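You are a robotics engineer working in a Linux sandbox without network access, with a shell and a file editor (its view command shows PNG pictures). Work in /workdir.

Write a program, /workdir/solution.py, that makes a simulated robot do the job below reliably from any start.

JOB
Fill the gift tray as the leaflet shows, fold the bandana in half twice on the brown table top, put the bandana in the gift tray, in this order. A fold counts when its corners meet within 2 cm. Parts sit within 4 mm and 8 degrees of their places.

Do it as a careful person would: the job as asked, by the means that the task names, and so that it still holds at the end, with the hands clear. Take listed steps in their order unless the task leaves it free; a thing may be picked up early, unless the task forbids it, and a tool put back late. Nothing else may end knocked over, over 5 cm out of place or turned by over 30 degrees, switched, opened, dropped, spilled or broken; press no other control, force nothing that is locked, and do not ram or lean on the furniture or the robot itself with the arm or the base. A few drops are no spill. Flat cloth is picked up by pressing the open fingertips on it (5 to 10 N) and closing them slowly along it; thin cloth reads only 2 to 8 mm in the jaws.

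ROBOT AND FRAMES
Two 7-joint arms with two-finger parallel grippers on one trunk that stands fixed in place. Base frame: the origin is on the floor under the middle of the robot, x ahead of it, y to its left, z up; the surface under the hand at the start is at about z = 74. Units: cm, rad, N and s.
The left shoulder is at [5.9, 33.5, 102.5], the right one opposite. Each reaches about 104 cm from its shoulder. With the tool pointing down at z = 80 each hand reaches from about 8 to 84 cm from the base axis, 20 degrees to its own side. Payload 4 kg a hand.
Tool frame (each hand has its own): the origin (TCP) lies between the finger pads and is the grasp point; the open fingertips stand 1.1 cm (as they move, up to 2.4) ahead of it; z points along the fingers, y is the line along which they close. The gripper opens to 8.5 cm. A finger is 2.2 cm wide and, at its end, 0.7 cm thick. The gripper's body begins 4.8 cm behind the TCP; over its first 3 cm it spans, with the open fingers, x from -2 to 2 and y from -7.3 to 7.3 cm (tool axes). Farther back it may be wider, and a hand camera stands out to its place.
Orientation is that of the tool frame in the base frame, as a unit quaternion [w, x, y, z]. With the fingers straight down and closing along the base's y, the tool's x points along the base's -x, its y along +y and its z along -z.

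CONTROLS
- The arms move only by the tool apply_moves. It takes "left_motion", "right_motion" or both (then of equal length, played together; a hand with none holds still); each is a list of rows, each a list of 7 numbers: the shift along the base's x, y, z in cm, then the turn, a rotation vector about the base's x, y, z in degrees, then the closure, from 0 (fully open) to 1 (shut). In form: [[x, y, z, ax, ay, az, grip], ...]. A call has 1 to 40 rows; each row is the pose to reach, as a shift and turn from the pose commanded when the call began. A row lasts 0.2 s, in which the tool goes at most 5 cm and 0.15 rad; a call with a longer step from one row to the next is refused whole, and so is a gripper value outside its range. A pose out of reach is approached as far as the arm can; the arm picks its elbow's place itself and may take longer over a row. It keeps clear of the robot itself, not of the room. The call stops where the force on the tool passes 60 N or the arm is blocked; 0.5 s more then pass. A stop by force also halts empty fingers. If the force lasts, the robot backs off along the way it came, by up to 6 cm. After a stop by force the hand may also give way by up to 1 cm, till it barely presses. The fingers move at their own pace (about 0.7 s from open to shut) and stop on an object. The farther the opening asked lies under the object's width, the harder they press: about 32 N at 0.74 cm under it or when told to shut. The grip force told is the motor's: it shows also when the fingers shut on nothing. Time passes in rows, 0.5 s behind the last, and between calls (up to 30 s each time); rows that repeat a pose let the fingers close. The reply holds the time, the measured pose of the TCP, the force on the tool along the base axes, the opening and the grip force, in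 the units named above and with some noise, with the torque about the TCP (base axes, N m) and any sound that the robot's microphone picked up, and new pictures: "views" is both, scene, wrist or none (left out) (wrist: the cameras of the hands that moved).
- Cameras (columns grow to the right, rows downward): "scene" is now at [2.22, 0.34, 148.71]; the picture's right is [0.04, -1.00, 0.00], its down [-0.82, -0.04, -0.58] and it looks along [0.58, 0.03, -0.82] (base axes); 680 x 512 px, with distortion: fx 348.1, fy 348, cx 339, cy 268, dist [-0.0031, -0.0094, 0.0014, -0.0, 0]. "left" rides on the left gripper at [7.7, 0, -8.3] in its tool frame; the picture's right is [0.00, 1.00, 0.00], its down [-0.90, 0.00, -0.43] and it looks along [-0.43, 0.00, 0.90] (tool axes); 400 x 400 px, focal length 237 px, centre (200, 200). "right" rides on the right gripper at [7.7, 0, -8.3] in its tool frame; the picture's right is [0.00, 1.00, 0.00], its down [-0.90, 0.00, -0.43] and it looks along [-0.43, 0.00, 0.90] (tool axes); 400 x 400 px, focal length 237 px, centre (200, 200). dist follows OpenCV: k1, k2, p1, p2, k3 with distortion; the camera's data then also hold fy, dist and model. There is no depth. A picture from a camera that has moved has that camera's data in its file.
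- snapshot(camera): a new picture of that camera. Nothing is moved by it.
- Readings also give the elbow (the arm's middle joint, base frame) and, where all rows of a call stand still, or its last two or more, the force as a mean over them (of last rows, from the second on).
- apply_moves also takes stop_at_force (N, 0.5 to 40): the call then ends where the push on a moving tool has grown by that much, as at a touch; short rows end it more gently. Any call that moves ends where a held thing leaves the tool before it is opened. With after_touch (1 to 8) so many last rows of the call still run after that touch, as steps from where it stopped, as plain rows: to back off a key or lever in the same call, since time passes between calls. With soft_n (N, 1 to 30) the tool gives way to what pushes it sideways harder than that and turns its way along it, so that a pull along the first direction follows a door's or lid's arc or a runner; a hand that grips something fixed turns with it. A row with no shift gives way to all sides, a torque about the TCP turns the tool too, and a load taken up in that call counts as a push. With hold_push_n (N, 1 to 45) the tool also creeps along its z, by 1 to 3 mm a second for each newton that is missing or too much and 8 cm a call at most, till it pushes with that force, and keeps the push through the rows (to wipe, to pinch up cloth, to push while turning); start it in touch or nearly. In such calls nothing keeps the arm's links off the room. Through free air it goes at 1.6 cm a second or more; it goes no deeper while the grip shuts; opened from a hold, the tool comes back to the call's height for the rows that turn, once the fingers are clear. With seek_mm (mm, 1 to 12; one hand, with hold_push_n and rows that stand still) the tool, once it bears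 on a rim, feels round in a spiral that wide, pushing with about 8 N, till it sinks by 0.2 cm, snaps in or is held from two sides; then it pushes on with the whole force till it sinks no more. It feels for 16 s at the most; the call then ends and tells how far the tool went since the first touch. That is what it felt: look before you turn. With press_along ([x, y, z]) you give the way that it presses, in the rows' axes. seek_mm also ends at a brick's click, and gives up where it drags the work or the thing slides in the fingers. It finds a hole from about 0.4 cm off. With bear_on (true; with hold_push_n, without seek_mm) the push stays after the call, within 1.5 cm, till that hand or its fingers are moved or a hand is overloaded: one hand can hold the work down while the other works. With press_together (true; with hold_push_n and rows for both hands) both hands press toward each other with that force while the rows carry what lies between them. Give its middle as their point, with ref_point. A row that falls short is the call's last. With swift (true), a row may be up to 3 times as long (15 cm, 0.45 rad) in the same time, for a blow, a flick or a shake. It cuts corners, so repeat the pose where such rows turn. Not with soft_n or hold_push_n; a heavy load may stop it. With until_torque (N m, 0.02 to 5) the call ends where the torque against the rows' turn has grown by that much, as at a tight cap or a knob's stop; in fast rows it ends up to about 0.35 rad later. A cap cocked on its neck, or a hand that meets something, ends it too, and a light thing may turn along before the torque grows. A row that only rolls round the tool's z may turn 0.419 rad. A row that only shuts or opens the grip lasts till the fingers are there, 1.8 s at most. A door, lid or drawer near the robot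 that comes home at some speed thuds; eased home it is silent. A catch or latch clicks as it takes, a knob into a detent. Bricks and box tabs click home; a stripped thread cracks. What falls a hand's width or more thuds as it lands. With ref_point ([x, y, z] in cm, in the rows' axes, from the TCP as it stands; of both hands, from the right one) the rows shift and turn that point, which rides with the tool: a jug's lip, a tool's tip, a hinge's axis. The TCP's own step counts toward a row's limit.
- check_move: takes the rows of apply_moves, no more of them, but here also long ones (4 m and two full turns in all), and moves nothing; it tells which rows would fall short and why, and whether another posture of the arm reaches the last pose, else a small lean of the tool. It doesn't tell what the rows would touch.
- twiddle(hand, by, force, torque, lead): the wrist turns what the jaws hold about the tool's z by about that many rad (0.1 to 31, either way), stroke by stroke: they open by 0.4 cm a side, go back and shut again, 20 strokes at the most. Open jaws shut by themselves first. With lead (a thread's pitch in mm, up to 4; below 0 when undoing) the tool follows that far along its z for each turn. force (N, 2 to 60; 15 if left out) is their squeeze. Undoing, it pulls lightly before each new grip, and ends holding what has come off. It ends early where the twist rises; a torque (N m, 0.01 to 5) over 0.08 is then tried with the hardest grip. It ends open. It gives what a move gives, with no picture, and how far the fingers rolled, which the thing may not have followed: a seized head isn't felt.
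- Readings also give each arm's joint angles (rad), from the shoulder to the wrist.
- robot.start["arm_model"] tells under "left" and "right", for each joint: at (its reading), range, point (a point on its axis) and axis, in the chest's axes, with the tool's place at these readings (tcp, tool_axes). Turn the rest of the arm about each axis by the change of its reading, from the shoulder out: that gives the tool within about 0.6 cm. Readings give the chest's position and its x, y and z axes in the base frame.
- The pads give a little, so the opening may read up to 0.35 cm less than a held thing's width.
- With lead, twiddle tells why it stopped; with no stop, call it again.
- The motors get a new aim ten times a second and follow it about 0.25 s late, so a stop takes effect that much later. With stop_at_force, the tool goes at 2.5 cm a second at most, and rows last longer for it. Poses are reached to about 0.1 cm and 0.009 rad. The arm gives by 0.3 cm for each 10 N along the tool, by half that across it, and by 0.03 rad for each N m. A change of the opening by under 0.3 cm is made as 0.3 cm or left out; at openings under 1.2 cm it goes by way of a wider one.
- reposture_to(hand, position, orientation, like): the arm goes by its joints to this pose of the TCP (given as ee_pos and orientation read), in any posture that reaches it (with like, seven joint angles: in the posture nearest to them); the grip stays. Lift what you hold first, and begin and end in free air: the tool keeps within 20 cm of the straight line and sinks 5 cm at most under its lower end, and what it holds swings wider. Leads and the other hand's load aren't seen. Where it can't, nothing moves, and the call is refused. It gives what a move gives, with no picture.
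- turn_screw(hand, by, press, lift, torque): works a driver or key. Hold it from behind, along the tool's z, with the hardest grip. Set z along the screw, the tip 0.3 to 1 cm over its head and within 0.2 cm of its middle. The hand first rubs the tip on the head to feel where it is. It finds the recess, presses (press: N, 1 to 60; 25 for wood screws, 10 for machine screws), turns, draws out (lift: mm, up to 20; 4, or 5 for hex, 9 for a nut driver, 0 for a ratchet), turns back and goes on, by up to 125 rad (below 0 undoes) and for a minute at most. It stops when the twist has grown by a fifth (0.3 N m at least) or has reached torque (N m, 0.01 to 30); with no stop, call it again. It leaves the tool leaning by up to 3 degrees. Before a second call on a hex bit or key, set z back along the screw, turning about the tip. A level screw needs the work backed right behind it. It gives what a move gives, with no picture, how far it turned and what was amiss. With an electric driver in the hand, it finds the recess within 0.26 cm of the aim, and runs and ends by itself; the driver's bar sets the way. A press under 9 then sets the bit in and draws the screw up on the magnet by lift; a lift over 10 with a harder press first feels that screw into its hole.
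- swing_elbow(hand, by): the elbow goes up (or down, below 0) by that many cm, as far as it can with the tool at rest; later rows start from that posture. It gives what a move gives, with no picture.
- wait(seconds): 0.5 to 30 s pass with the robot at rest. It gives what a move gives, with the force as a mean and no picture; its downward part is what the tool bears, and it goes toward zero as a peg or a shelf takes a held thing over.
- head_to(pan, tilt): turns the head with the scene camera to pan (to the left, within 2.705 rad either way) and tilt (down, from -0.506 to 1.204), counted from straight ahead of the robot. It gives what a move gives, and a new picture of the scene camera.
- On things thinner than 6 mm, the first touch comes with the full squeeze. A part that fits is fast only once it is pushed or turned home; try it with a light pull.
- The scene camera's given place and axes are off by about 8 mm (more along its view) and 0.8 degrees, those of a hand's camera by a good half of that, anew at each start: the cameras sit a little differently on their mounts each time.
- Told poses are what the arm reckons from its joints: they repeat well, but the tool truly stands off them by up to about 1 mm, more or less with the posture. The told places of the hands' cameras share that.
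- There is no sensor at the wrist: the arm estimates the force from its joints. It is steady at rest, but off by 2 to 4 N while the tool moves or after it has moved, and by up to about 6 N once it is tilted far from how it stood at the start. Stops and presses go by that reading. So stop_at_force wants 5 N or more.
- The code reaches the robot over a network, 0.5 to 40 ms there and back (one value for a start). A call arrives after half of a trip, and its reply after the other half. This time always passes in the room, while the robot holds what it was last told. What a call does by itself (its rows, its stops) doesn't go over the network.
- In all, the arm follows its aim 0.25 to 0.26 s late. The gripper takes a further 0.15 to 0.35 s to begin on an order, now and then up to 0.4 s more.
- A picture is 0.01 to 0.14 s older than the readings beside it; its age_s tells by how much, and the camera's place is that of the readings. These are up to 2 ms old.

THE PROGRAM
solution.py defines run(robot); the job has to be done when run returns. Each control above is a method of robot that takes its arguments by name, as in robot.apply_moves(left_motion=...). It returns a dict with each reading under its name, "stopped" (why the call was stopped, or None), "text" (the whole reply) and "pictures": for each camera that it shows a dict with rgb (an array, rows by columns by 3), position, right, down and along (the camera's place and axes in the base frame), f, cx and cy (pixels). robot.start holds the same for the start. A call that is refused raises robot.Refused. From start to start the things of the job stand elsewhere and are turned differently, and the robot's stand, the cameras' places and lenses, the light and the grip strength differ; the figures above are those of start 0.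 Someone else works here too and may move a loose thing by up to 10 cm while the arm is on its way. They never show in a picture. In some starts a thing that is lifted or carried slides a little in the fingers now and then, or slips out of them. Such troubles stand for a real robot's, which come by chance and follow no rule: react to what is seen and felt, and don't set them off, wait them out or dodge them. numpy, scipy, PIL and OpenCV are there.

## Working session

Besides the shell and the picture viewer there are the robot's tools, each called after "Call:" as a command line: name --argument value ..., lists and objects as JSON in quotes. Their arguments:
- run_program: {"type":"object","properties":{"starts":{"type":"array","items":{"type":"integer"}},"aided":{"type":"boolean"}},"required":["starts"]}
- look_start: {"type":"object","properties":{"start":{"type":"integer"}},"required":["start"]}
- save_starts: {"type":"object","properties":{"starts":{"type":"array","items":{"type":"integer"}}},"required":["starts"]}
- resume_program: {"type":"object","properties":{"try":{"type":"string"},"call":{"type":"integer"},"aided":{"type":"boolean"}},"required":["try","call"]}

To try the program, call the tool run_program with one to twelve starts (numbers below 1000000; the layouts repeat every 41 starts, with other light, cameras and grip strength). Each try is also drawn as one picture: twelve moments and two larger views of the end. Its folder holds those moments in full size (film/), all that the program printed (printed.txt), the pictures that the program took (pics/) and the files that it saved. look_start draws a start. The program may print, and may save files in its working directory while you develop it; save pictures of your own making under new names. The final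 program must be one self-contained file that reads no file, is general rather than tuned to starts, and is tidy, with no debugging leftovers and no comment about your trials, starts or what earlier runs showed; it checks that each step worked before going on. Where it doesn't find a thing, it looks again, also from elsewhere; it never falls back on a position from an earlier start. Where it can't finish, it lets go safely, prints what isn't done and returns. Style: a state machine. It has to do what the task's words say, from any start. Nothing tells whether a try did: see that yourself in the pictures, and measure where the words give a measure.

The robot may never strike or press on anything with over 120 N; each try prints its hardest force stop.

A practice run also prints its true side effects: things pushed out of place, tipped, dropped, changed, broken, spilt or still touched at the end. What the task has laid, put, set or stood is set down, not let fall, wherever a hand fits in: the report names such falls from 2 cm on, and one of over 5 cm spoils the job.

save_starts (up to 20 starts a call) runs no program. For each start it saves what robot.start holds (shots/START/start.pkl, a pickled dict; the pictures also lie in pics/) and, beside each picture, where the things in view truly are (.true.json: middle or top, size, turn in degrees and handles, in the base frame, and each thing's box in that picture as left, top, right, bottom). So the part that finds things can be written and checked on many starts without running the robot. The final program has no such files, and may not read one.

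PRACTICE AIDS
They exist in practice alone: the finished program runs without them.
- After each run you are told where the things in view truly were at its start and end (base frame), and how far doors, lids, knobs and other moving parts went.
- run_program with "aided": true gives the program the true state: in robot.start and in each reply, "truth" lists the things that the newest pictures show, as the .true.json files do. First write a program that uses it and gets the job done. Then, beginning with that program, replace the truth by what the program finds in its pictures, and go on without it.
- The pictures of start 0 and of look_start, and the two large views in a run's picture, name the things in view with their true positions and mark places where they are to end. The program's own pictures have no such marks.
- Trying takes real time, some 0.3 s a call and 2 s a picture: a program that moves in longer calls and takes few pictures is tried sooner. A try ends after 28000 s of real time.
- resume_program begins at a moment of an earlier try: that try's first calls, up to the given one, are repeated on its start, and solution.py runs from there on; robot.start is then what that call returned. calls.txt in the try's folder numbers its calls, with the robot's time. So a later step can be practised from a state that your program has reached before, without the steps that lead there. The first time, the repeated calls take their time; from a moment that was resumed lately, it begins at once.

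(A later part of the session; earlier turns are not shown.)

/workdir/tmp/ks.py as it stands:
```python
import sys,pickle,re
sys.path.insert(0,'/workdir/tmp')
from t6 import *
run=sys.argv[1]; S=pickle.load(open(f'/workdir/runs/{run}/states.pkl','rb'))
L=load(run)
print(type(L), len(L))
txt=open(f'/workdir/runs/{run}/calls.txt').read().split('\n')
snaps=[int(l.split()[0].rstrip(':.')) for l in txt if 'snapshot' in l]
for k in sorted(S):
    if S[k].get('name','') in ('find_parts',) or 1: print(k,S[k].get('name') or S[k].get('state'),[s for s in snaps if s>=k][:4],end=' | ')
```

```bash
cd /workdir && grep -n "STATE fold_again" runs/129_start233/calls.log | head -3; awk '/STATE draw_bandana/{f=1} f' runs/129_start233/calls.log | head -150 | cut -c1-200
```

```text
462:STATE fold_again None 0
580:STATE fold_again None 1
698:STATE fold_again None 2
STATE draw_bandana None 0
180 apply t281.9 r592  r[10] [54.71 -1.44 82.57] F[0.7, -0.2, 0.8] w0.0 g30.0 q[ 0.3  1.  -0.6] 
181 apply t286.8 r619  r[22] [54.1  -8.42 82.5 ] F[-0.6, -1.5, 0.2] w0.0 g29.6 q[ 0.3  0.9 -0.5] 
! draw [53.89 11.78] -86 [54.1   4.83] -90 [-0.16 -0.33]
STATE check_bandana None 1
182 apply t289.5 r625  r[10] [ 48.09   0.04 117.37] F[-0.9, -1.4, 2.0] w0.0 g29.5 q[ 0.3  1.6 -0.6] 
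183 snaps t0.0 r626 camera=right 
  outline True 1056 [ 36.94  20.82  38.17 -10.09  70.45 -10.39  69.32  23.19]
  sides [30.94 32.29 32.46 33.6 ] 1055.6317645379838
184 snaps t0.0 r627 camera=right 
! seen0 pairs 32.7(0.9 -32.7 -0.1) 32.7(32.7 1.3 -0.1) top 75.5 0.0
STATE fold_once None 0
  dots 41 [-0.06 -0.21  0.03 -0.15] [32.35 32.27]
185 check t0.0 r631  
  check every row is in reach
! crease 3.2 [-14.53   0.     1.  ] [14.53  0.   -1.  ] [ 53.74   5.88 181.85] [ 54.   8. 180.]
186 apply t298.3 r641  l[29] [53.26 20.41 81.4 ] F[1.2, -3.0, -0.9] w3.24 g0.0 q[ 0.7  0.9 -1.4] r[29] [54.31 -8.67 81.52] F[0.2, -0.3, 0.2] w3.19 g0.1 q[ 0.5  1.  -1.6] 
187 snaps t0.0 r642 camera=right 
  unmoved 2352 0.9178962704326592
188 apply t300.3 r645  l[3] [53.31 20.36 77.33] F[1.4, -1.4, 0.5] w3.24 g0.1 q[ 0.6  0.8 -1.3] r[3] [54.24 -8.52 77.21] F[-1.1, -0.9, 0.3] w3.19 g0.1 q[ 0.5  0.9 -1.6] 
189 snaps t0.0 r645 camera=right 
190 apply t311.7 r752  l[17] [53.24 20.4  76.76] F[1.8, -1.3, -0.2] w0.24 g7.4 q[ 0.6  0.8 -1.3] r[17] [54.19 -8.68 76.82] F[1.7, -1.2, 2.6] w0.24 g36.5 q[ 0.5  0.9 -1.6] 
191 snaps t0.0 r753 camera=right 
! pinch at 16.2 16.4 -16.5 -16.5 in 1.2 1.4 1.3 1.2 tilt 0.24 w 0.24 0.24
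192 snaps t0.0 r754 camera=left 
! sym 1.1 0.16 0.92
193 snaps t0.0 r758 camera=right 
! sym -1.6 1.44 0.98
194 apply t314.0 r769  l[4] [52.97 20.34 80.09] F[0.8, -1.3, 0.3] w0.24 g7.6 q[ 0.7  0.7 -1.3] r[4] [53.91 -8.59 80.04] F[0.2, -1.4, 1.0] w0.24 g37.3 q[ 0.6  0.7 -1.6] 
  low [0.24, 0.24]
195 apply t318.8 r803  l[21] [74.01 22.55 92.76] F[0.3, -0.4, -0.7] w0.24 g8.0 q[ 0.7  0.6 -1.3] r[21] [74.02 -6.52 92.76] F[0.4, -0.5, -1.2] w0.24 g36.5 q[ 0.7  0.7 -1.7] 
196 snaps t0.0 r805 camera=scene 
! hang pairs 0.7(0.7 0.1 0.1) 1.9(1.8 -0.2 0.5) top 91.8 0.24 0.24
197 apply t323.1 r847  l[19] [52.82 22.48 77.2 ] F[-0.4, -1.4, -1.1] w0.24 g7.6 q[-0.1 -0.4 -1.2] r[19] [52.75 -6.52 77.05] F[1.7, -1.1, 0.8] w0.24 g37.3 q[ 0.5  0.  -1.8] 
198 snaps t0.0 r848 camera=right 
! laid pairs 0.4(0.3 -0.1 0.3) 0.4(0.4 0.0 0.2) top 76.2 0.24 0.24
199 apply t324.4 r858  l[1] [52.68 22.49 77.59] F[0.8, -0.9, -0.3] w2.35 g0.2 q[-0.1 -0.4 -1.2] r[1] [52.77 -6.46 77.83] F[0.3, -2.2, 0.8] w2.45 g0.1 q[ 0.5  0.  -1.7] 
200 apply t327.0 r866  l[7] [52.06 22.5  89.59] F[1.0, -0.5, -0.2] w2.35 g0.1 q[ 0.7  1.  -1.4] r[7] [51.94 -6.48 89.48] F[0.0, 1.8, 0.1] w2.45 g0.1 q[ 0.4  1.1 -1.9] 
201 apply t327.9 r867  l[1] [52.1  22.48 93.98] F[1.4, -3.3, -0.6] w2.35 g0.1 q[ 0.7  1.1 -1.4] 
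202 repos t333.6 r875 hand=lef[-0.43  0.34  0.85  1.71 -0.27  1.22  0.29] 
STATE check_bandana None 0
203 apply t336.9 r879  r[13] [56.71  5.5  97.63] F[0.4, 0.9, 0.9] w2.45 g0.0 q[-0.   1.2 -0.6] 
204 snaps t0.0 r881 camera=right 
  outline True 554 [52.55 -8.46 69.03 -8.79 69.17 24.63 52.69 24.62]
  sides [16.48 16.49 33.08 33.42] 553.6132918066672
205 snaps t0.0 r882 camera=right 
! seen1 pairs 0.4(0.3 -0.1 0.3) 0.4(0.4 0.0 0.2) top 75.1
STATE fold_again None 0
  dots 18 [-0.14  0.26 -0.25  0.4 ] [33.25 16.48]
206 check t0.0 r889  
  check right hand would fall short: row 5, 6, 7, 10 (row 5: joint 7 at its end (1 is at the shoulder); short by 1.8 cm and 0.0 rad; another posture of the arm reaches the last pose)
207 check t0.0 r892  
  check right hand would fall short: row 5, 6, 7 (row 5: joint 7 at its end (1 is at the shoulder); short by 1.8 cm and 0.0 rad; another posture of the arm reaches the last pose)
208 check t0.0 r897  
  check right hand would fall short: row 5, 6, 7 (row 5: joint 7 at its end (1 is at the shoulder); short by 1.8 cm and 0.0 rad; another posture of the arm reaches the last pose)
209 check t0.0 r900  
  check right hand would fall short: row 5, 6, 7 (row 5: joint 7 at its end (1 is at the shoulder); short by 1.8 cm and 0.0 rad; another posture of the arm reaches the last pose)
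210 check t0.0 r904  
  check right hand would fall short: row 5, 6, 7, 10 (row 5: joint 7 at its end (1 is at the shoulder); short by 1.8 cm and 0.0 rad; another posture of the arm reaches the last pose)
211 check t0.0 r908  
  check right hand would fall short: row 5, 6, 7, 9, 10 (row 5: joint 7 at its end (1 is at the shoulder); short by 1.8 cm and 0.0 rad; another posture of the arm reaches the last pose)
212 check t0.0 r913  
  check right hand would fall short: row 5, 6, 7, 10 (row 5: joint 7 at its end (1 is at the shoulder); short by 1.8 cm and 0.0 rad; another posture of the arm reaches the last pose)
213 check t0.0 r917  
  check right hand would fall short: row 5, 6, 7, 8, 9, 10 (row 5: joint 7 at its end (1 is at the shoulder); short by 1.8 cm and 0.0 rad; another posture of the arm reaches the last pose)
214 check t0.0 r923  
  check right hand would fall short: row 5, 6, 7, 8, 9, 10 (row 5: joint 7 at its end (1 is at the shoulder); short by 1.8 cm and 0.0 rad; another posture of the arm reaches the last pose)
215 check t0.0 r927  
  check right hand would fall short: row 5, 6, 7 (row 5: joint 7 at its end (1 is at the shoulder); short by 1.8 cm and 0.0 rad; another posture of the arm reaches the last pose)
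216 check t0.0 r931  
  check right hand would fall short: row 5, 6, 7, 10 (row 5: joint 7 at its end (1 is at the shoulder); short by 1.8 cm and 0.0 rad; another posture of the arm reaches the last pose)
217 check t0.0 r936  
  check right hand would fall short: row 5, 6, 7, 9, 10 (row 5: joint 7 at its end (1 is at the shoulder); short by 1.8 cm and 0.0 rad; another posture of the arm reaches the last pose)
218 check t0.0 r940  
  check right hand would fall short: row 5, 6, 7, 8, 9, 10 (row 5: joint 7 at its end (1 is at the shoulder); short by 1.0 cm and 0.0 rad; another posture of the arm reaches the last pose)
219 check t0.0 r943  
  check right hand would fall short: row 5, 6, 7 (row 5: joint 7 at its end (1 is at the shoulder); short by 1.0 cm and 0.0 rad; another posture of the arm reaches the last pose)
220 check t0.0 r948  
  check right hand would fall short: row 5, 6, 7 (row 5: joint 7 at its end (1 is at the shoulder); short by 1.0 cm and 0.0 rad; another posture of the arm reaches the last pose)
221 check t0.0 r953  
  check right hand would fall short: row 5, 6, 7 (row 5: joint 7 at its end (1 is at the shoulder); short by 1.0 cm and 0.0 rad; another posture of the arm reaches the last pose)
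222 check t0.0 r958  
  check right hand would fall short: row 5, 6, 7, 8, 9 (row 5: joint 7 at its end (1 is at the shoulder); short by 1.0 cm and 0.0 rad; another posture of the arm reaches the last pose)
223 check t0.0 r964  
  check right hand would fall short: row 5, 6, 7, 10 (row 5: joint 7 at its end (1 is at the shoulder); short by 1.0 cm and 0.0 rad; another posture of the arm reaches the last pose)
224 check t0.0 r966  
  check right hand would fall short: row 5, 6, 7 (row 5: joint 7 at its end (1 is at the shoulder); short by 1.0 cm and 0.0 rad; another posture of the arm reaches the last pose)
225 check t0.0 r970  
  check right hand would fall short: row 5, 6, 7 (row 5: joint 7 at its end (1 is at the shoulder); short by 1.0 cm and 0.0 rad; another posture of the arm reaches the last pose)
226 check t0.0 r976  
  check right hand would fall short: row 5, 6, 7, 10 (row 5: joint 7 at its end (1 is at the shoulder); short by 1.0 cm and 0.0 rad; another posture of the arm reaches the last pose)
227 check t0.0 r978  
  check right hand would fall short: row 5, 6, 7 (row 5: joint 7 at its end (1 is at the shoulder); short by 1.0 cm and 0.0 rad; another posture of the arm reaches the last pose)
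228 check t0.0 r983  
  check right hand would fall short: row 5, 6, 7 (row 5: joint 7 at its end (1 is at the shoulder); short by 1.0 cm and 0.0 rad; another posture of the arm reaches the last pose)
229 check t0.0 r989  
  check right hand would fall short: row 5, 6, 7, 8, 9 (row 5: joint 7 at its end (1 is at the shoulder); short by 1.0 cm and 0.0 rad; another posture of the arm reaches the last pose)
230 check t0.0 r994  
  check right hand would fall short: row 5, 6, 7, 8, 9, 10 (row 5: joint 7 at its end (1 is at the shoulder); short by 1.0 cm and 0.0 rad; another posture of the arm reaches the last pose)
231 check t0.0 r999  
  check right hand would fall short: row 5, 6, 7, 8 (row 5: joint 7 at its end (1 is at the shoulder); short by 1.0 cm and 0.0 rad; another posture of the arm reaches the last pose)
232 check t0.0 r1003  
  check right hand would fall short: row 5, 6, 7 (row 5: joint 7 at its end (1 is at the shoulder); short by 1.0 cm and 0.0 rad; another posture of the arm reaches the last pose)
233 check t0.0 r1005  
  check right hand would fall short: row 5, 6, 7 (row 5: joint 7 at its end (1 is at the shoulder); short by 1.0 cm and 0.0 rad; another posture of the arm reaches the last pose)
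234 check t0.0 r1009  
  check right hand would fall short: row 5, 6, 7, 8 (row 5: joint 7 at its end (1 is at the shoulder); short by 1.0 cm and 0.0 rad; another posture of the arm reaches the last pose)
235 check t0.0 r1014  
  check right hand would fall short: row 8, 9 (row 8: the arm would meet the other arm; short by 9.4 cm and 3.421 rad; another posture of the arm reaches the last pose)
236 check t0.0 r1019  
  check right hand would fall short: row 8, 9 (row 8: the arm would meet the other arm; short by 9.1 cm and 3.421 rad; another posture of the arm reaches the last pose)
237 check t0.0 r1026  
  check right hand would fall short: row 8, 9, 10 (row 8: the arm would meet the other arm; short by 10.3 cm and 3.752 rad; another posture of the arm reaches the last pose)
238 check t0.0 r1032  
  check right hand would fall short: row 8, 9, 10 (row 8: the arm would meet the other arm; short by 10.0 cm and 3.752 rad; another posture of the arm reaches the last pose)
239 check t0.0 r1037  
  check right hand would fall short: row 8, 9, 10 (row 8: the arm would meet the other arm; short by 9.0 cm and 3.421 rad; another posture of the arm reaches the last pose)
240 check t0.0 r1044  
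  check right hand would fall short: row 8, 9, 10 (row 8: the arm would meet the other arm; short by 9.9 cm and 3.752 rad; another posture of the arm reaches the last pose)
241 check t0.0 r1049  
  check right hand would fall short: row 8, 9, 10 (row 8: joint 7 at its end (1 is at the shoulder); short by 2.6 cm and 0.995 rad; another posture of the arm reaches the last pose)
242 check t0.0 r1056  
  check right hand would fall short: row 8, 9, 10 (row 8: the arm would meet the other arm; short by 9.9 cm and 3.752 rad; another posture of the arm reaches the last pose)
243 check t0.0 r1061  
  check right hand would fall short: row 8 (row 8: the arm would meet the other arm; short by 7.3 cm and 3.421 rad; another posture of the arm reaches the last pose)
244 check t0.0 r1066  
  check right hand would fall short: row 8, 9 (row 8: the arm would meet the other arm; short by 6.9 cm and 3.421 rad; another posture of the arm reaches the last pose)
245 check t0.0 r1073  
  check right hand would fall short: row 8, 9, 10 (row 8: the arm would meet the other arm; short by 8.0 cm and 3.752 rad; another posture of the arm reaches the last pose)
246 check t0.0 r1079  
  check right hand would fall short: row 8, 9, 10 (row 8: the arm would meet the other arm; short by 7.6 cm and 3.752 rad; another posture of the arm reaches the last pose)
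247 check t0.0 r1084  
  check right hand would fall short: row 8, 9 (row 8: the arm would meet the other arm; short by 6.7 cm and 3.421 rad; another posture of the arm reaches the last pose)
248 check t0.0 r1091  
  check right hand would fall short: row 8, 9, 10 (row 8: the arm would meet the other arm; short by 7.4 cm and 3.752 rad; another posture of the arm reaches the last pose)
249 check t0.0 r1095  
  check right hand would fall short: row 8, 9 (row 8: the arm would meet the other arm; short by 6.8 cm and 3.456 rad; another posture of the arm reaches the last pose)
250 check t0.0 r1101  
  check right hand would fall short: row 8, 9, 10 (row 8: the arm would meet the other arm; short by 7.4 cm and 3.752 rad; another posture of the arm reaches the last pose)
fold_again: there is no room for the second fold
! fold_again None there is no room for the second fold
Traceback (most recent call last):
  File "solution.py", line 2239, in run
    state = self.give_up() if hopeless else state()
                                            ~~~~~^^
  File "solution.py", line 2354, in fold_again
    self.folder.second_fold(self.outline, self.attempt)
    ~~~~~~~~~~~~~~~~~~~~~~~^^^^^^^^^^^^^^^^^^^^^^^^^^^^
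  File "solution.py", line 2134, in second_fold
    raise Trouble('there is no room for the second fold')
```

```bash
cd /workdir && cat src/d_motion.py; python3 tmp/ks.py 129_start233 | tr '|' '\n' | grep -E 'fold|check_band|draw' | head -8; grep -h "! crease" runs/129_start2*/calls.log runs/124_start2*/calls.log | grep -v "\[ 0 " | cut -c1-130 | awk 'NF>0' | head -50
```

```text
# ---------------------------------------------------------------- moving

HANDS, WIDE_OPEN = ('left', 'right'), 8.5
FINGERS_DOWN = np.diag([-1., 1., -1.])
WRIST_TO_TCP, ARM_SPAN = 30.95, (28., 71.5)        # the span from shoulder to wrist in which the arm works well
RESTING_JOINTS = [-.4, .35, .9, 1.7, -.3, 1.2, .3]


class Trouble(Exception):
    """A step that did not work."""


class Stance:
    """A tool pose as its TCP, its yaw (counted on past a full turn) and the lean of the fingers, with the opening."""

    def __init__(self, p, yaw, lean=(0, 0), opening=WIDE_OPEN):
        self.p, self.yaw, self.lean, self.opening = vec(*p), float(yaw), vec(*lean[:2]), opening

    @classmethod
    def of(cls, tool, near_yaw, opening):
        fingers = tool.R[:, 2]
        lean = level(fingers) * angle_between(fingers, -UP)
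        upright = turn(np.cross(lean, UP)).T @ tool.R @ FINGERS_DOWN
        return cls(tool.p, nearest_turn(heading(upright[:, 0]), near_yaw), lean, opening)

    @classmethod
    def by_tips(cls, tips, yaw, lean, opening):
        stance = cls(tips, yaw, lean, opening)
        return stance.but(by=-stance.tool.R[:, 2] * tip_reach(opening))

    @property
    def tool(self):
        return Frame(self.p, turn((self.lean[1], -self.lean[0], 0)) @ turn((0, 0, self.yaw)) @ FINGERS_DOWN)

    def but(self, by=(0, 0, 0), z=None, opening=None):
        p = self.p + by
        return Stance(p if z is None else at_height(p, z), self.yaw, self.lean, self.opening if opening is None else opening)

    def mix(self, other, t):
        """The stance part of the way to another. A lean that has gone round with the yaw does so on the way: the load stays level."""
        spin, lean, final = other.yaw - self.yaw, complex(*self.lean), complex(*other.lean)
        round_with = min((0, np.radians(spin)), key=lambda angle: abs(final * np.exp(-1j * angle) - lean))
        lean = (lean + (final * np.exp(-1j * round_with) - lean) * t) * np.exp(1j * round_with * t)
        return Stance(self.p + (other.p - self.p) * t, self.yaw + spin * t, (lean.real, lean.imag), self.opening + (other.opening - self.opening) * t)

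    def steps_to(self, other, step):
        turning = np.hypot(other.yaw - self.yaw, 1.3 * norm(other.lean - self.lean))
        return max(1, int(np.ceil(max(norm(other.p - self.p) / step, turning / min(8, 3 + 4 * step)) - 1e-6)))


class Arm:
    """The kinematics of one arm, to try a way in thought before going it."""

    def __init__(self, start, hand):
        model, chest = start['arm_model'][hand], Frame(start['chest position'], np.array(start['chest axes']).T)
        self.zero, self.range = vec(*model['at']), np.array(model['range'])
        self.pivots, self.axes = chest(model['point']), [unit(chest.R @ axis) for axis in model['axis']]
        self.tool = chest @ Frame(model['tcp'], Rotation.from_matrix(np.array(model['tool_axes']).T).as_matrix())
        self.shoulder = vec(5.9, 33.5 if hand == 'left' else -33.5, 102.5)

    def bearing(self, p):
        return heading(p - self.shoulder)

    def span(self, tool):
        return norm(tool.p - WRIST_TO_TCP * tool.R[:, 2] - self.shoulder)

    def stance(self, tool, opening):
        """The stance of this tool pose that keeps the last joint nearest to its middle."""
        return Stance.of(tool, self.bearing(tool.p) + 180, opening)

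    def braced(self, stance, push):
        """The stance to ask for so that the arm, which gives up and outward, takes this one under a downward push."""
        outward = level(stance.p - self.shoulder) * push
        return Stance(stance.p - .024 * outward - .075 * push * UP, stance.yaw, stance.lean - .05 * outward[:2], stance.opening)

    def forward(self, q):
        R, shift, pivots, axes = np.eye(3), np.zeros(3), [], []
        for pivot, axis, angle in zip(self.pivots, self.axes, q - self.zero):
            pivots.append(R @ pivot + shift)
            axes.append(R @ axis)
            R = R @ cv2.Rodrigues(axis * angle)[0]
            shift = pivots[-1] - R @ pivot
        p = R @ self.tool.p + shift
        return p, R @ self.tool.R, np.vstack([np.cross(axes, p - np.array(pivots)).T, 30 * np.array(axes).T])

    def follow(self, q, stances):
        """The joint angles at the end of a way through these stances; None where the arm can't go it."""
        q = vec(*q)
        slack = np.minimum(np.minimum(q - self.range[:, 0], self.range[:, 1] - q) - .03, .08)
        for a, b in zip(stances, stances[1:]):
            n = int(np.ceil(a.steps_to(b, 5) / 2))
            for goal in (a.mix(b, (k + 1) / n).tool for k in range(n)):
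                for _ in range(10):
                    p, R, J = self.forward(q)
                    miss = np.r_[goal.p - p, 30 * cv2.Rodrigues(goal.R @ R.T)[0].ravel()]
                    if norm(miss) < .15:
                        break
                    q += J.T @ np.linalg.solve(J @ J.T + .5 * np.eye(6), miss * min(1, 6 / norm(miss)))
                else:
                    return None
                if (q < self.range[:, 0] + slack).any() or (q > self.range[:, 1] - slack).any():
                    return None
        return q


class Body:
    """The robot: its arms, its cameras and its latest readings."""

    def __init__(self, robot):
        self.robot, self.reading = robot, robot.start
        self.arms = {hand: Arm(robot.start, hand) for hand in HANDS}
        self.cameras = {name: Camera() for name in HANDS + ('scene',)}
        self.asked = {hand: WIDE_OPEN for hand in HANDS}

    def joints(self, hand):
        return self.reading[hand + '_joint angles']

    def width(self, hand):
        return self.reading[hand + '_gripper_width']

    def holds(self, hand):
        return self.reading[hand + '_grasp_force'] > 3 and self.width(hand) > .12

    def tool(self, hand):
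        w, x, y, z = self.reading[hand + '_orientation']
        return Frame(self.reading[hand + '_ee_pos'], Rotation.from_quat([x, y, z, w]).as_matrix())

    def stance(self, hand):
        tool, roll = self.tool(hand), np.degrees(self.joints(hand)[6]) * (1 if hand == 'right' else -1)
        return Stance.of(tool, self.arms[hand].bearing(tool.p) + 180 + roll, self.asked[hand])

    def can_go(self, hand, way):
        return self.arms[hand].follow(self.joints(hand), [self.stance(hand)] + way) is not None

    def view(self, name):
        self.reading = {**self.reading, **self.robot.snapshot(camera=name)}
        picture, camera = self.reading['pictures'][name], self.cameras[name]
        if name in HANDS:
            return View(picture, camera, self.tool(name), self.width(name))
        return View(picture, camera, limbs=np.vstack([self.limbs(hand) for hand in HANDS]))

    def limbs(self, hand):
        """Points along an arm, from the trunk to the hand."""
        shoulder, tool = self.arms[hand].shoulder, self.tool(hand)
        joints = [shoulder * (0, .3, 1), shoulder, self.reading[hand + '_elbow'], tool((0, 0, -WRIST_TO_TCP)), tool((0, 0, -5))]
        return np.vstack([np.linspace(a, b, 12) for a, b in zip(joints, joints[1:])])

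    def go(self, ways, step=4.5, rest=0, **options):
        """Takes each hand through its list of stances, all in step. Tells why the move was stopped, or None."""
        rows, last = {hand: [] for hand in ways}, {hand: self.stance(hand) for hand in ways}
        for goals in zip(*ways.values()):
            n = max(last[hand].steps_to(goal, step) for hand, goal in zip(ways, goals))
            for hand, goal in zip(ways, goals):
                rows[hand] += [last[hand].mix(goal, (k + 1) / n) for k in range(n)]
                last[hand] = goal
        rows = {hand: rows[hand] + [last[hand]] * rest for hand in ways}
        while any(rows.values()):
            now = {hand: self.stance(hand) for hand in ways}
            n = min(sum(1 for _ in itertools.takewhile(lambda s: abs(s.yaw - now[hand].yaw) < 160, rows[hand][:40])) for hand in ways)
            stopped = self.send({hand: rows[hand][:n] for hand in ways}, options)
            if stopped:
                return stopped
            if not options and any(norm(self.tool(hand).p - rows[hand][n - 1].p) > 1.5 for hand in ways):
                return 'the arm fell short'
            rows = {hand: rows[hand][n:] for hand in ways}
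        return None

    def motions(self, rows):
        tools = {hand: self.tool(hand) for hand in rows}
        return {hand + '_motion': [[*(s.p - tool.p).tolist(), *turn_of(s.tool.R @ tool.R.T).tolist(),
                                    float(np.clip(1 - s.opening / WIDE_OPEN, 0, 1))] for s in rows[hand]] for hand, tool in tools.items()}

    def send(self, rows, options):
        self.reading = self.robot.apply_moves(**self.motions(rows), **options)
        self.asked.update({hand: stances[-1].opening for hand, stances in rows.items()})
        return self.reading['stopped']

    def can_go_together(self, ways):
        """Asks the robot whether the arms can go these ways in step without meeting."""
        text = self.robot.check_move(**self.motions(ways))['text']
        print('  check', text[:200])  #D
        return 'every row is in reach' in text

    def move(self, hand, *way, **settings):
        """A move through free air, which has to arrive."""
        stopped = self.go({hand: way}, **settings)
        if stopped:
            raise Trouble(f'the {hand} hand was stopped: {stopped}')

    def reposture(self, hand, stance):
        """Takes an arm by its joints to a stance at its side, which also undoes any winding up of its joints."""
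        x, y, z, w = Rotation.from_matrix(stance.tool.R).as_quat().tolist()
        self.reading = self.robot.reposture_to(hand=hand, position=stance.p.tolist(), orientation=[w, x, y, z], like=RESTING_JOINTS)

    def grip(self, hand, opening):
        return self.go({hand: [self.stance(hand).but(opening=opening)]})
 176 check_bandana [176, 178, 179, 183] 
 179 draw_bandana [179, 183, 184, 187] 
 181 check_bandana [183, 184, 187, 189] 
 184 fold_once [184, 187, 189, 191] 
 202 check_bandana [204, 205, 255, 257] 
 205 fold_again [205, 255, 257, 258] 
 255 check_bandana [255, 257, 258, 308] 
 258 fold_again [258, 308, 310, 311] 
! crease 2.5 [-14.49   0.     1.  ] [14.49  0.   -1.  ] [ 61.86   8.31 176.14] [ 54.   4. 180.]
! crease 4.8 [ 4.72  0.   -1.  ] [-4.92 25.    1.  ] [ 60.76   4.32 270.38] [ 54.     8.   270.38]
! crease 2.9 [-14.56   0.     1.  ] [14.56  0.   -1.  ] [ 50.47   8.29 179.6 ] [ 52.   4. 180.]
! crease 4.3 [ 4.74  0.   -1.  ] [-4.94 25.    1.  ] [ 59.03   4.1  270.06] [ 52.     8.   270.06]
! crease 2.5 [-14.56   0.     1.  ] [14.56  0.   -1.  ] [ 61.25   8.38 185.37] [ 54.   4. 180.]
! crease 4.8 [ 4.81  0.   -1.  ] [-5.01 25.    1.  ] [ 60.97   4.06 270.51] [ 52.     8.   270.51]
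! crease 3.2 [-14.53   0.     1.  ] [14.53  0.   -1.  ] [ 53.74   5.88 181.85] [ 54.   8. 180.]
! crease 2.5 [-14.57   0.     1.  ] [14.57  0.   -1.  ] [ 58.74   7.94 183.92] [ 54.   4. 180.]
! crease 4.8 [ 4.73  0.   -1.  ] [-4.93 25.    1.  ] [ 60.89   4.08 270.55] [ 52.     8.   270.55]
! crease 2.6 [-14.53   0.     1.  ] [14.53  0.   -1.  ] [ 54.5    6.91 181.98] [ 54.   4. 180.]
! crease 4.8 [ 4.79  0.   -1.  ] [-4.99 25.    1.  ] [ 60.88   4.21 270.67] [ 52.     8.   270.67]
! crease 2.9 [-14.55   0.     1.  ] [14.55  0.   -1.  ] [ 51.62   5.79 182.94] [ 54.   4. 180.]
! crease 4.7 [ 4.77  0.   -1.  ] [-4.97 25.    1.  ] [ 60.79   4.06 270.06] [ 52.     8.   270.06]
! crease 2.9 [-14.56   0.     1.  ] [14.56  0.   -1.  ] [ 50.46   7.83 179.06] [ 52.   4. 180.]
! crease 4.3 [ 4.8  0.  -1. ] [-5. 25.  1.] [ 58.85   4.15 270.38] [ 52.     8.   270.38]
! crease 2.6 [-14.5   0.    1. ] [14.5  0.  -1. ] [ 54.34   6.69 180.22] [ 54.   4. 180.]
! crease 5.2 [ 4.75  0.   -1.  ] [-4.95 25.    1.  ] [ 60.69   4.28 270.87] [ 52.     4.   270.87]
! crease 2.7 [-14.56   0.     1.  ] [14.56  0.   -1.  ] [ 57.29   6.16 181.3 ] [ 52.   4. 180.]
! crease 4.3 [ 4.77  0.   -1.  ] [-4.97 25.    1.  ] [ 58.8    4.12 270.67] [ 52.     8.   270.67]
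! crease 2.8 [-14.6   0.    1. ] [14.6  0.  -1. ] [ 58.16   7.47 180.31] [ 52.   4. 180.]
! crease 4.4 [ 4.79  0.   -1.  ] [-4.99 25.    1.  ] [ 58.94   4.11 270.84] [ 52.     8.   270.84]
! crease 2.9 [-14.56   0.     1.  ] [14.56  0.   -1.  ] [ 53.18   6.43 181.63] [ 52.   4. 180.]
! crease 4.3 [ 4.79  0.   -1.  ] [-4.99 25.    1.  ] [ 58.8    4.19 270.32] [ 52.     8.   270.32]
! crease 2.5 [-14.55   0.     1.  ] [14.55  0.   -1.  ] [ 62.29   7.8  179.3 ] [ 54.   4. 180.]
! crease 4.7 [ 4.74  0.   -1.  ] [-4.94 25.    1.  ] [ 60.75   4.22 270.49] [ 52.     8.   270.49]
! crease 2.6 [-14.56   0.     1.  ] [14.56  0.   -1.  ] [ 55.57   6.04 185.12] [ 54.   4. 180.]
! crease 4.7 [ 4.76  0.   -1.  ] [-4.96 25.    1.  ] [ 60.8    4.18 270.58] [ 52.     8.   270.58]
! crease 3.0 [-14.52   0.     1.  ] [14.52  0.   -1.  ] [ 70.32   6.88 180.01] [ 54.   4. 180.]
! crease 7.9 [ 4.75 10.   -1.  ] [-4.95 35.    1.  ] [ 60.82   4.1  270.31] [ 62.     8.   270.31]
! crease 4.2 [-14.53   0.     1.  ] [14.53  0.   -1.  ] [ 53.69   5.61 181.16] [ 48.   0. 180.]
! crease 4.7 [ 4.8  0.  -1. ] [-5. 25.  1.] [ 54.73   0.25 270.36] [ 52.     4.   270.36]
! crease 2.5 [-14.54   0.     1.  ] [14.54  0.   -1.  ] [ 60.24   8.59 180.2 ] [ 54.   4. 180.]
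! crease 4.7 [ 4.74  0.   -1.  ] [-4.94 25.    1.  ] [ 60.97   4.17 270.17] [ 52.     8.   270.17]
! crease 2.9 [-14.57   0.     1.  ] [14.57  0.   -1.  ] [ 51.54   7.7  181.24] [ 52.   4. 180.]
! crease 4.3 [ 4.74  0.   -1.  ] [-4.94 25.    1.  ] [ 58.78   4.18 270.28] [ 52.     8.   270.28]
```

```bash
cd /workdir && sed -n 40,215p runs/129_start236/calls.log | grep -v snaps | cut -c1-175
```

```text
  found yellow 0.92 267 0.97 [42.05  5.14 74.  ] 113.9 [-0. -0.  1.]
  found pot 0.96 150 1.0 [ 70.76 -11.26  74.01] 108.5 [0. 0. 1.]
  found gold ring 0.88 191 1.0 [40.17 -9.71 73.99] -17.9 [-0.  0.  1.]
  found silver ring 0.91 255 1.0 [41.36 -0.15 74.  ] -73.1 [-0. -0.  1.]
mount [-0.04 -0.27  1.08 -0.27 -0.21 -0.26]
STATE find_parts None 0
STATE fetch_tray None 0
STATE next_part None 0
STATE take_part divider 0
  plan divider 1.5 [-1.93  0.    3.44] lean [9.94 1.13] [1.76 9.84] yaw 186 260
15 apply t48.0 r110  r[20] [61.56  9.76 84.36] F[0.9, 1.2, 0.0] w2.84 g0.1 q[ 0.2  1.1 -0.5] 
  confirm divider 111 0.97 [-0.   -0.08 -0.01]
17 apply t48.9 r113  r[1] [62.04  9.75 81.32] F[1.5, 0.4, 0.3] w2.84 g0.1 q[ 0.2  1.1 -0.5] 
18 apply t51.5 r117 stop_at_force=7 r[9] [62.84  9.87 77.45] F[2.7, 0.7, 0.1] w2.84 g0.0 q[ 0.2  1.  -0.5] 
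19 apply t52.8 r119  r[1] [62.86  9.88 77.52] F[2.8, 0.2, -0.2] w1.21 g33.0 q[ 0.2  1.  -0.5] 
  take [0.07 0.02 0.  ] width 1.21 33.0
  held 28 1.0 [-0.05 -0.01 -0.  ] [-0.02 -0.   -0.09]
21 apply t53.8 r122  r[2] [62.82  9.92 79.01] F[-0.4, 1.0, 0.6] w1.21 g32.5 q[ 0.2  1.  -0.5] 
STATE seat_part divider 0
22 apply t57.2 r130  r[14] [ 50.48 -27.27  90.4 ] F[0.3, 1.2, 0.3] w1.21 g33.3 q[-0.4  0.9  1.3] 
  held 28 1.0 [ 0.11 -0.01  0.03] [-0.01 -0.   -0.06]
  host 33 0.8 [-0.26  0.1   0.  ] [0.   0.   0.02]
24 apply t58.8 r134  r[5] [ 43.22 -25.93  84.46] F[0.9, 1.4, 0.2] w1.21 g33.0 q[-0.4  0.6  1.3] 
25 apply t63.7 r142 stop_at_force=18 r[22] [ 43.3  -25.97  79.1 ] F[1.6, 0.5, 1.4] w1.21 g32.9 q[-0.3  0.4  1.3] 
  level -1.34 [1.6, 0.5, 1.4]
26 apply t65.5 r145  r[6] [ 50.17 -27.27  89.95] F[1.3, -0.9, 1.4] w1.21 g33.4 q[-0.4  0.9  1.3] 
  held 16 0.75 [-0.13  0.02 -0.02] [ 0.04 -0.    0.  ]
  host 36 0.88 [-0.38  0.05  0.  ] [-0.    0.    0.09]
28 apply t67.1 r150  r[5] [ 49.81 -27.04  82.44] F[2.4, 0.3, 0.8] w1.21 g33.3 q[-0.3  0.6  1.3] 
29 apply t68.8 r153 stop_at_force=6 r[6] [ 49.9  -27.03  80.73] F[0.2, 2.0, 1.6] w1.21 g32.7 q[-0.3  0.6  1.2] 
30 apply t77.3 r169 stop_at_force=14 r[40] [ 49.95 -27.08  80.28] F[0.4, 1.6, 2.0] w1.21 g33.0 q[-0.3  0.6  1.2] stopped in row 40 (right hand): the force on the tool changed 
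  seat divider 2.93 [0.4, 1.6, 2.0]
! rim divider 0 2.93
31 apply t78.7 r173  r[4] [ 49.84 -27.    83.91] F[1.0, 1.5, -0.8] w1.21 g32.6 q[-0.4  0.7  1.3] 
32 apply t80.6 r177  r[7] [ 42.83 -25.85  83.93] F[1.4, 0.2, 1.4] w1.21 g32.5 q[-0.4  0.6  1.3] 
33 apply t85.5 r186 stop_at_force=18 r[22] [ 42.9  -25.78  78.95] F[0.2, 0.1, 7.9] w1.21 g32.9 q[-0.3  0.4  1.3] 
  level -1.0 [0.2, 0.1, 7.9]
34 apply t87.2 r190  r[6] [ 49.82 -27.04  89.17] F[1.9, 1.4, 0.2] w1.21 g32.7 q[-0.4  0.8  1.3] 
  held 14 0.71 [-0.15  0.03 -0.03] [ 0.09  0.   -0.05]
  host 34 0.94 [-0.06  0.12  0.  ] [-0.    0.   -0.32]
36 apply t88.8 r194  r[5] [ 49.81 -26.79  81.91] F[1.5, 1.1, 0.8] w1.21 g32.3 q[-0.4  0.6  1.3] 
! cannot leave divider
STATE set_part_down divider 0
37 apply t90.0 r196  r[3] [ 49.79 -26.71  89.06] F[0.3, 1.1, -0.6] w1.21 g32.9 q[-0.4  0.8  1.3] 
  held 14 0.71 [-0.05  0.   -0.01] [ 0.03  0.   -0.11]
39 apply t95.5 r208  r[22] [62.15 -3.98 78.93] F[1.8, 0.7, 0.7] w1.21 g33.0 q[ 0.4  1.1 -1.5] 
40 apply t97.4 r212 stop_at_force=6 r[12] [62.19 -4.   77.96] F[-0.9, -1.1, 2.0] w1.21 g32.8 q[ 0.4  1.1 -1.5] stopped in row 7 (right hand): the force on the tool changed by 
! set down divider [61. -2. 74.] 1.51
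41 apply t98.5 r214  r[1] [62.17 -3.99 77.84] F[-0.7, -0.3, 0.1] w2.79 g0.0 q[ 0.4  1.1 -1.5] 
42 apply t100.2 r216  r[6] [62.15 -4.01 84.87] F[-0.8, 0.4, 1.5] w2.79 g0.1 q[ 0.5  1.2 -1.5] 
STATE take_part divider 1
  plan divider 0.8 [-2.2   0.    3.46] lean [0. 0.] [-0.  0.] yaw 300 260
43 apply t105.2 r222  r[21] [60.23 -0.66 89.06] F[2.1, 1.7, 0.9] w2.79 g0.2 q[-0.2  1.3  1. ] 
44 apply t107.0 r225  r[6] [59.9   0.01 84.4 ] F[1.1, 0.7, -0.4] w2.79 g0.1 q[-0.3  1.2  1.4] 
  confirm divider 102 1.0 [ 0.19 -0.3   0.  ]
46 apply t107.9 r230  r[1] [60.03 -0.42 81.5 ] F[0.9, 0.1, -0.5] w2.79 g0.0 q[-0.3  1.2  1.4] 
47 apply t110.4 r233 stop_at_force=7 r[10] [60.15 -0.42 77.44] F[0.0, -0.6, 1.7] w2.79 g0.0 q[-0.3  1.1  1.4] 
48 apply t111.5 r235  r[1] [60.15 -0.41 77.43] F[0.3, -0.1, 1.3] w1.21 g33.1 q[-0.3  1.1  1.4] 
  take [ 0.06 -0.03 -0.02] width 1.21 33.1
  held 31 1.0 [ 0.04 -0.01  0.01] [-0.03 -0.    0.21]
50 apply t112.5 r239  r[2] [60.1  -0.4  78.95] F[-0.8, -1.0, -1.2] w1.21 g33.0 q[-0.3  1.1  1.4] 
STATE seat_part divider 1
51 apply t115.4 r245  r[11] [ 49.81 -26.86  90.42] F[0.0, 1.4, -0.2] w1.21 g32.7 q[-0.2  0.9  1.2] 
  held 33 1.0 [-0.05 -0.04  0.01] [-0.11 -0.    0.03]
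  host 40 0.83 [-0.03  0.02 -0.  ] [0.   0.   0.03]
53 apply t117.0 r249  r[5] [ 42.9  -25.5   84.41] F[1.2, 1.0, 0.3] w1.21 g32.6 q[-0.2  0.7  1.1] 
54 apply t122.0 r257 stop_at_force=18 r[22] [ 42.9  -25.49  79.2 ] F[2.6, 0.5, 1.1] w1.21 g32.8 q[-0.1  0.5  1. ] 
  level -1.24 [2.6, 0.5, 1.1]
55 apply t123.7 r261  r[6] [ 49.77 -26.86  89.86] F[-1.6, 1.2, 1.3] w1.21 g32.3 q[-0.2  0.9  1.2] 
  held 18 0.77 [-0.04 -0.04  0.  ] [-0.12  0.    0.04]
  host 40 0.85 [ 0. -0. -0.] [0.   0.   0.02]
57 apply t125.2 r266  r[5] [ 49.94 -26.66  82.5 ] F[1.3, 0.1, 2.3] w1.21 g32.5 q[-0.1  0.7  1.1] 
58 apply t127.0 r269 stop_at_force=6 r[6] [ 49.8  -26.85  80.64] F[0.4, 0.8, 2.4] w1.21 g32.7 q[-0.1  0.7  1.1] 
59 apply t135.5 r287 stop_at_force=14 r[40] [ 50.03 -26.75  80.14] F[-3.4, -3.2, 10.3] w1.21 g32.6 q[-0.1  0.7  1.1] 
60 apply t141.3 r298 stop_at_force=14 r[36] [ 50.26 -26.27  80.13] F[1.2, -0.9, 0.6] w1.21 g32.5 q[-0.1  0.7  1.1] stopped in row 26 (right hand): the force on the tool change
  seat divider 2.8 [1.2, -0.9, 0.6]
! rim divider 0 2.8
61 apply t142.6 r301  r[4] [ 49.87 -26.72  83.88] F[1.9, 1.3, -0.7] w1.21 g32.3 q[-0.2  0.8  1.1] 
62 apply t144.5 r304  r[7] [ 42.88 -25.52  83.95] F[0.4, 1.1, -1.2] w1.21 g32.7 q[-0.2  0.6  1.1] 
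63 apply t149.5 r315 stop_at_force=18 r[22] [ 42.98 -25.43  78.91] F[0.4, 1.7, 5.7] w1.21 g32.4 q[-0.1  0.5  1. ] 
  level -1.03 [0.4, 1.7, 5.7]
64 apply t151.2 r319  r[6] [ 49.81 -26.81  89.15] F[0.2, 0.0, -0.9] w1.21 g32.6 q[-0.2  0.9  1.2] 
  held 14 0.69 [-0.02 -0.04  0.  ] [-0.1  -0.   -0.29]
  host 38 0.9 [ 0.14  0.46 -0.01] [0.  0.  0.4]
66 apply t152.8 r323  r[5] [ 50.03 -26.25  81.93] F[0.4, 0.8, -1.1] w1.21 g32.5 q[-0.2  0.7  1.1] 
67 apply t154.6 r328 stop_at_force=6 r[6] [ 50.08 -26.43  80.14] F[0.6, 0.2, 1.4] w1.21 g32.9 q[-0.1  0.7  1.1] 
68 apply t163.1 r344 stop_at_force=14 r[40] [ 50.23 -26.01  79.22] F[0.3, 0.6, 0.1] w1.21 g32.8 q[-0.1  0.7  1.1] 
69 apply t170.6 r358 stop_at_force=14 r[35] [ 50.06 -25.87  78.79] F[1.7, -0.3, 0.6] w1.21 g32.9 q[-0.1  0.6  1.1] 
70 apply t171.9 r360 stop_at_force=6 r[10] [ 50.13 -25.91  78.42] F[-0.6, 0.6, 1.4] w1.21 g32.3 q[-0.2  0.6  1.1] stopped in row 4 (right hand): the force on the tool changed 
71 apply t173.3 r364 stop_at_force=9 r[7] [ 50.15 -25.88  78.3 ] F[0.3, 0.3, 0.3] w1.21 g32.6 q[-0.1  0.6  1.1] stopped in row 4 (right hand): the force on the tool changed by
72 apply t175.2 r369 stop_at_force=13 r[6] [ 50.15 -25.94  77.69] F[0.8, 0.3, 1.8] w1.21 g32.3 q[-0.2  0.6  1.1] stopped in row 6 (right hand): the force on the tool changed b
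  seat divider 0.86 [0.8, 0.3, 1.8]
! rim divider 1 0.86
73 apply t176.9 r372  r[6] [ 49.97 -26.25  83.36] F[0.7, 1.4, -0.3] w1.21 g32.8 q[-0.2  0.8  1.1] 
74 apply t178.8 r376  r[7] [ 43.04 -25.13  83.43] F[0.5, 3.4, -0.4] w1.21 g33.5 q[-0.2  0.6  1. ] 
75 apply t183.7 r384 stop_at_force=18 r[22] [ 43.14 -25.08  78.59] F[-0.9, 1.1, 10.9] w1.21 g33.2 q[-0.1  0.5  1. ] 
  level -0.84 [-0.9, 1.1, 10.9]
76 apply t185.7 r389  r[7] [ 50.01 -26.32  88.46] F[0.5, 1.2, -1.1] w1.21 g32.3 q[-0.2  0.9  1.2] 
  held 13 0.68 [ 0.   -0.03 -0.  ] [-0.07  0.   -0.29]
  host 37 0.88 [-0.39  0.32  0.  ] [ 0.    0.   -0.37]
78 apply t187.2 r393  r[5] [ 49.7  -25.9   81.43] F[0.3, -1.8, 0.7] w1.21 g32.6 q[-0.2  0.7  1.1] 
! cannot leave divider
STATE set_part_down divider 1
79 apply t188.4 r395  r[3] [ 49.65 -25.96  89.04] F[0.9, -0.8, -1.9] w1.21 g32.7 q[-0.2  0.9  1.1] 
  held 14 0.69 [-0.01 -0.01 -0.  ] [-0.01  0.   -0.11]
81 apply t191.7 r403  r[11] [60.07  0.05 78.4 ] F[-0.3, 2.8, -0.5] w1.21 g33.0 q[-0.3  1.1  1.4] 
82 apply t193.2 r405 stop_at_force=6 r[12] [60.12  0.09 78.04] F[0.2, 1.9, 1.3] w1.21 g32.4 q[-0.3  1.1  1.4] stopped in row 5 (right hand): the force on the tool changed by a
! set down divider [61. -2. 74.] 2.09
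83 apply t194.3 r407  r[1] [60.02  0.09 78.01] F[1.3, 1.3, 0.4] w2.75 g0.0 q[-0.3  1.1  1.4] 
84 apply t196.0 r411  r[6] [60.06  0.11 85.07] F[0.5, 1.1, -0.9] w2.79 g0.1 q[-0.3  1.2  1.4] 
STATE take_part divider 2
  plan divider 0.8 [-2.2   0.    3.46] lean [0. 0.] [-0.01  0.01] yaw 300 260
85 apply t198.0 r414  r[5] [59.87 -0.16 84.36] F[0.3, 0.6, 0.6] w2.79 g0.0 q[-0.3  1.2  1.4] 
  confirm divider 112 1.0 [0.13 0.15 0.01]
87 apply t198.9 r416  r[1] [59.99  0.11 81.45] F[-0.9, 3.0, 0.8] w2.75 g0.1 q[-0.3  1.2  1.4] 
88 apply t201.2 r419 stop_at_force=7 r[9] [60.09  0.03 77.58] F[0.2, 0.1, -0.4] w2.79 g0.1 q[-0.3  1.1  1.4] 
89 apply t202.5 r422  r[1] [60.09  0.03 77.58] F[0.1, 0.1, -0.4] w1.21 g32.4 q[-0.3  1.1  1.4] 
  take [ 0.06 -0.03  0.11] width 1.21 32.4
  held 32 1.0 [-0.01  0.01  0.01] [ 0.04 -0.    0.22]
91 apply t203.5 r425  r[2] [60.05  0.05 79.08] F[-0.2, 1.3, -1.2] w1.21 g32.6 q[-0.3  1.1  1.4] 
STATE seat_part divider 2
92 apply t206.4 r430  r[11] [ 49.53 -26.02  90.5 ] F[0.7, 2.1, -0.4] w1.21 g32.9 q[-0.2  0.9  1.1] 
  held 33 1.0 [-0.03 -0.07  0.01] [-0.18 -0.   -0.1 ]
  host 42 0.84 [-0.15  0.07 -0.  ] [0.   0.   0.02]
94 apply t207.8 r435  r[4] [ 42.4  -24.7   84.59] F[1.5, 0.9, -0.1] w1.21 g32.7 q[-0.2  0.7  1. ] 
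95 apply t212.7 r444 stop_at_force=18 r[22] [ 42.57 -24.66  79.29] F[-0.5, 1.0, 0.6] w1.21 g32.8 q[-0.2  0.5  1. ] 
  level -1.29 [-0.5, 1.0, 0.6]
96 apply t214.4 r448  r[6] [ 49.38 -25.97  90.06] F[0.5, 2.0, -0.3] w1.21 g32.8 q[-0.2  0.9  1.1] 
  held 20 0.78 [-0.06 -0.04  0.  ] [-0.1 -0.  -0. ]
  host 42 0.88 [ 0.   -0.03 -0.01] [0. 0. 0.]
98 apply t216.0 r451  r[5] [ 49.49 -25.91  82.58] F[2.4, 1.2, -1.7] w1.21 g32.5 q[-0.2  0.7  1.1] 
99 apply t218.0 r454 stop_at_force=6 r[6] [ 49.49 -25.92  80.76] F[1.5, 1.5, 2.8] w1.21 g32.4 q[-0.1  0.7  1. ] stopped in row 6 (right hand): the force on the tool changed by
  seat divider 3.29 [1.5, 1.5, 2.8]
! rim divider 0 3.29
100 apply t219.3 r458  r[4] [ 49.43 -25.96  84.08] F[-0.3, 0.6, -1.7] w1.21 g32.9 q[-0.2  0.8  1.1] 
101 apply t221.2 r462  r[7] [ 42.51 -24.64  84.03] F[1.4, 0.8, 1.2] w1.21 g32.8 q[-0.2  0.7  1. ] 
102 apply t226.1 r471 stop_at_force=18 r[22] [ 42.54 -24.69  78.9 ] F[-1.6, 2.4, 3.8] w1.21 g32.5 q[-0.2  0.5  1. ] 
  level -1.17 [-1.6, 2.4, 3.8]
103 apply t227.8 r474  r[6] [ 49.48 -25.91  89.42] F[-2.4, -0.3, 1.0] w1.21 g33.0 q[-0.2  0.9  1.1] 
  held 17 0.76 [-0.08 -0.03  0.  ] [-0.09  0.   -0.02]
  host 40 0.83 [-0.02 -0.04 -0.01] [ 0.01  0.   -0.02]
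105 apply t229.5 r478  r[5] [ 49.51 -25.93  82.12] F[0.2, 1.4, 1.0] w1.21 g32.8 q[-0.2  0.7  1.1] 
106 apply t231.1 r482 stop_at_force=6 r[6] [ 49.5  -25.79  80.61] F[0.4, 1.5, 0.3] w1.21 g33.2 q[-0.2  0.7  1. ] stopped in row 6 (right hand): the force on the tool changed b
  seat divider 3.64 [0.4, 1.5, 0.3]
! rim divider 1 3.64
107 apply t232.3 r484  r[3] [ 49.5  -25.93  83.56] F[0.4, 1.0, -1.7] w1.21 g32.5 q[-0.2  0.8  1.1] 
108 apply t234.2 r488  r[7] [ 42.53 -24.62  83.62] F[1.5, 0.7, 0.2] w1.21 g32.8 q[-0.2  0.6  1. ] 
109 apply t239.1 r497 stop_at_force=18 r[22] [ 42.57 -24.66  78.86] F[-2.3, 1.1, 15.1] w1.21 g32.8 q[-0.2  0.5  1. ] 
  level -0.71 [-2.3, 1.1, 15.1]
110 apply t240.8 r501  r[6] [ 49.53 -25.94  88.46] F[-1.0, 1.5, -1.9] w1.21 g32.9 q[-0.3  0.9  1.1] 
  held 15 0.72 [-0.03 -0.05  0.  ] [-0.15  0.   -0.01]
  host 38 0.88 [ 0.08  0.06 -0.  ] [ 0.    0.   -0.06]
112 apply t242.4 r505  r[5] [ 49.66 -25.72  81.53] F[1.2, 1.6, 0.5] w1.21 g32.4 q[-0.2  0.7  1. ] 
113 apply t244.0 r508 stop_at_force=6 r[6] [ 49.67 -25.77  80.58] F[1.6, 1.1, 1.6] w1.21 g32.3 q[-0.2  0.7  1. ] stopped in row 5 (right hand): the force on the tool changed b
  seat divider 4.12 [1.6, 1.1, 1.6]
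! rim divider 2 4.12
114 apply t245.1 r510  r[3] [ 49.64 -25.9   83.06] F[-0.6, 4.3, -1.2] w1.21 g33.4 q[-0.2  0.8  1. ] 
```

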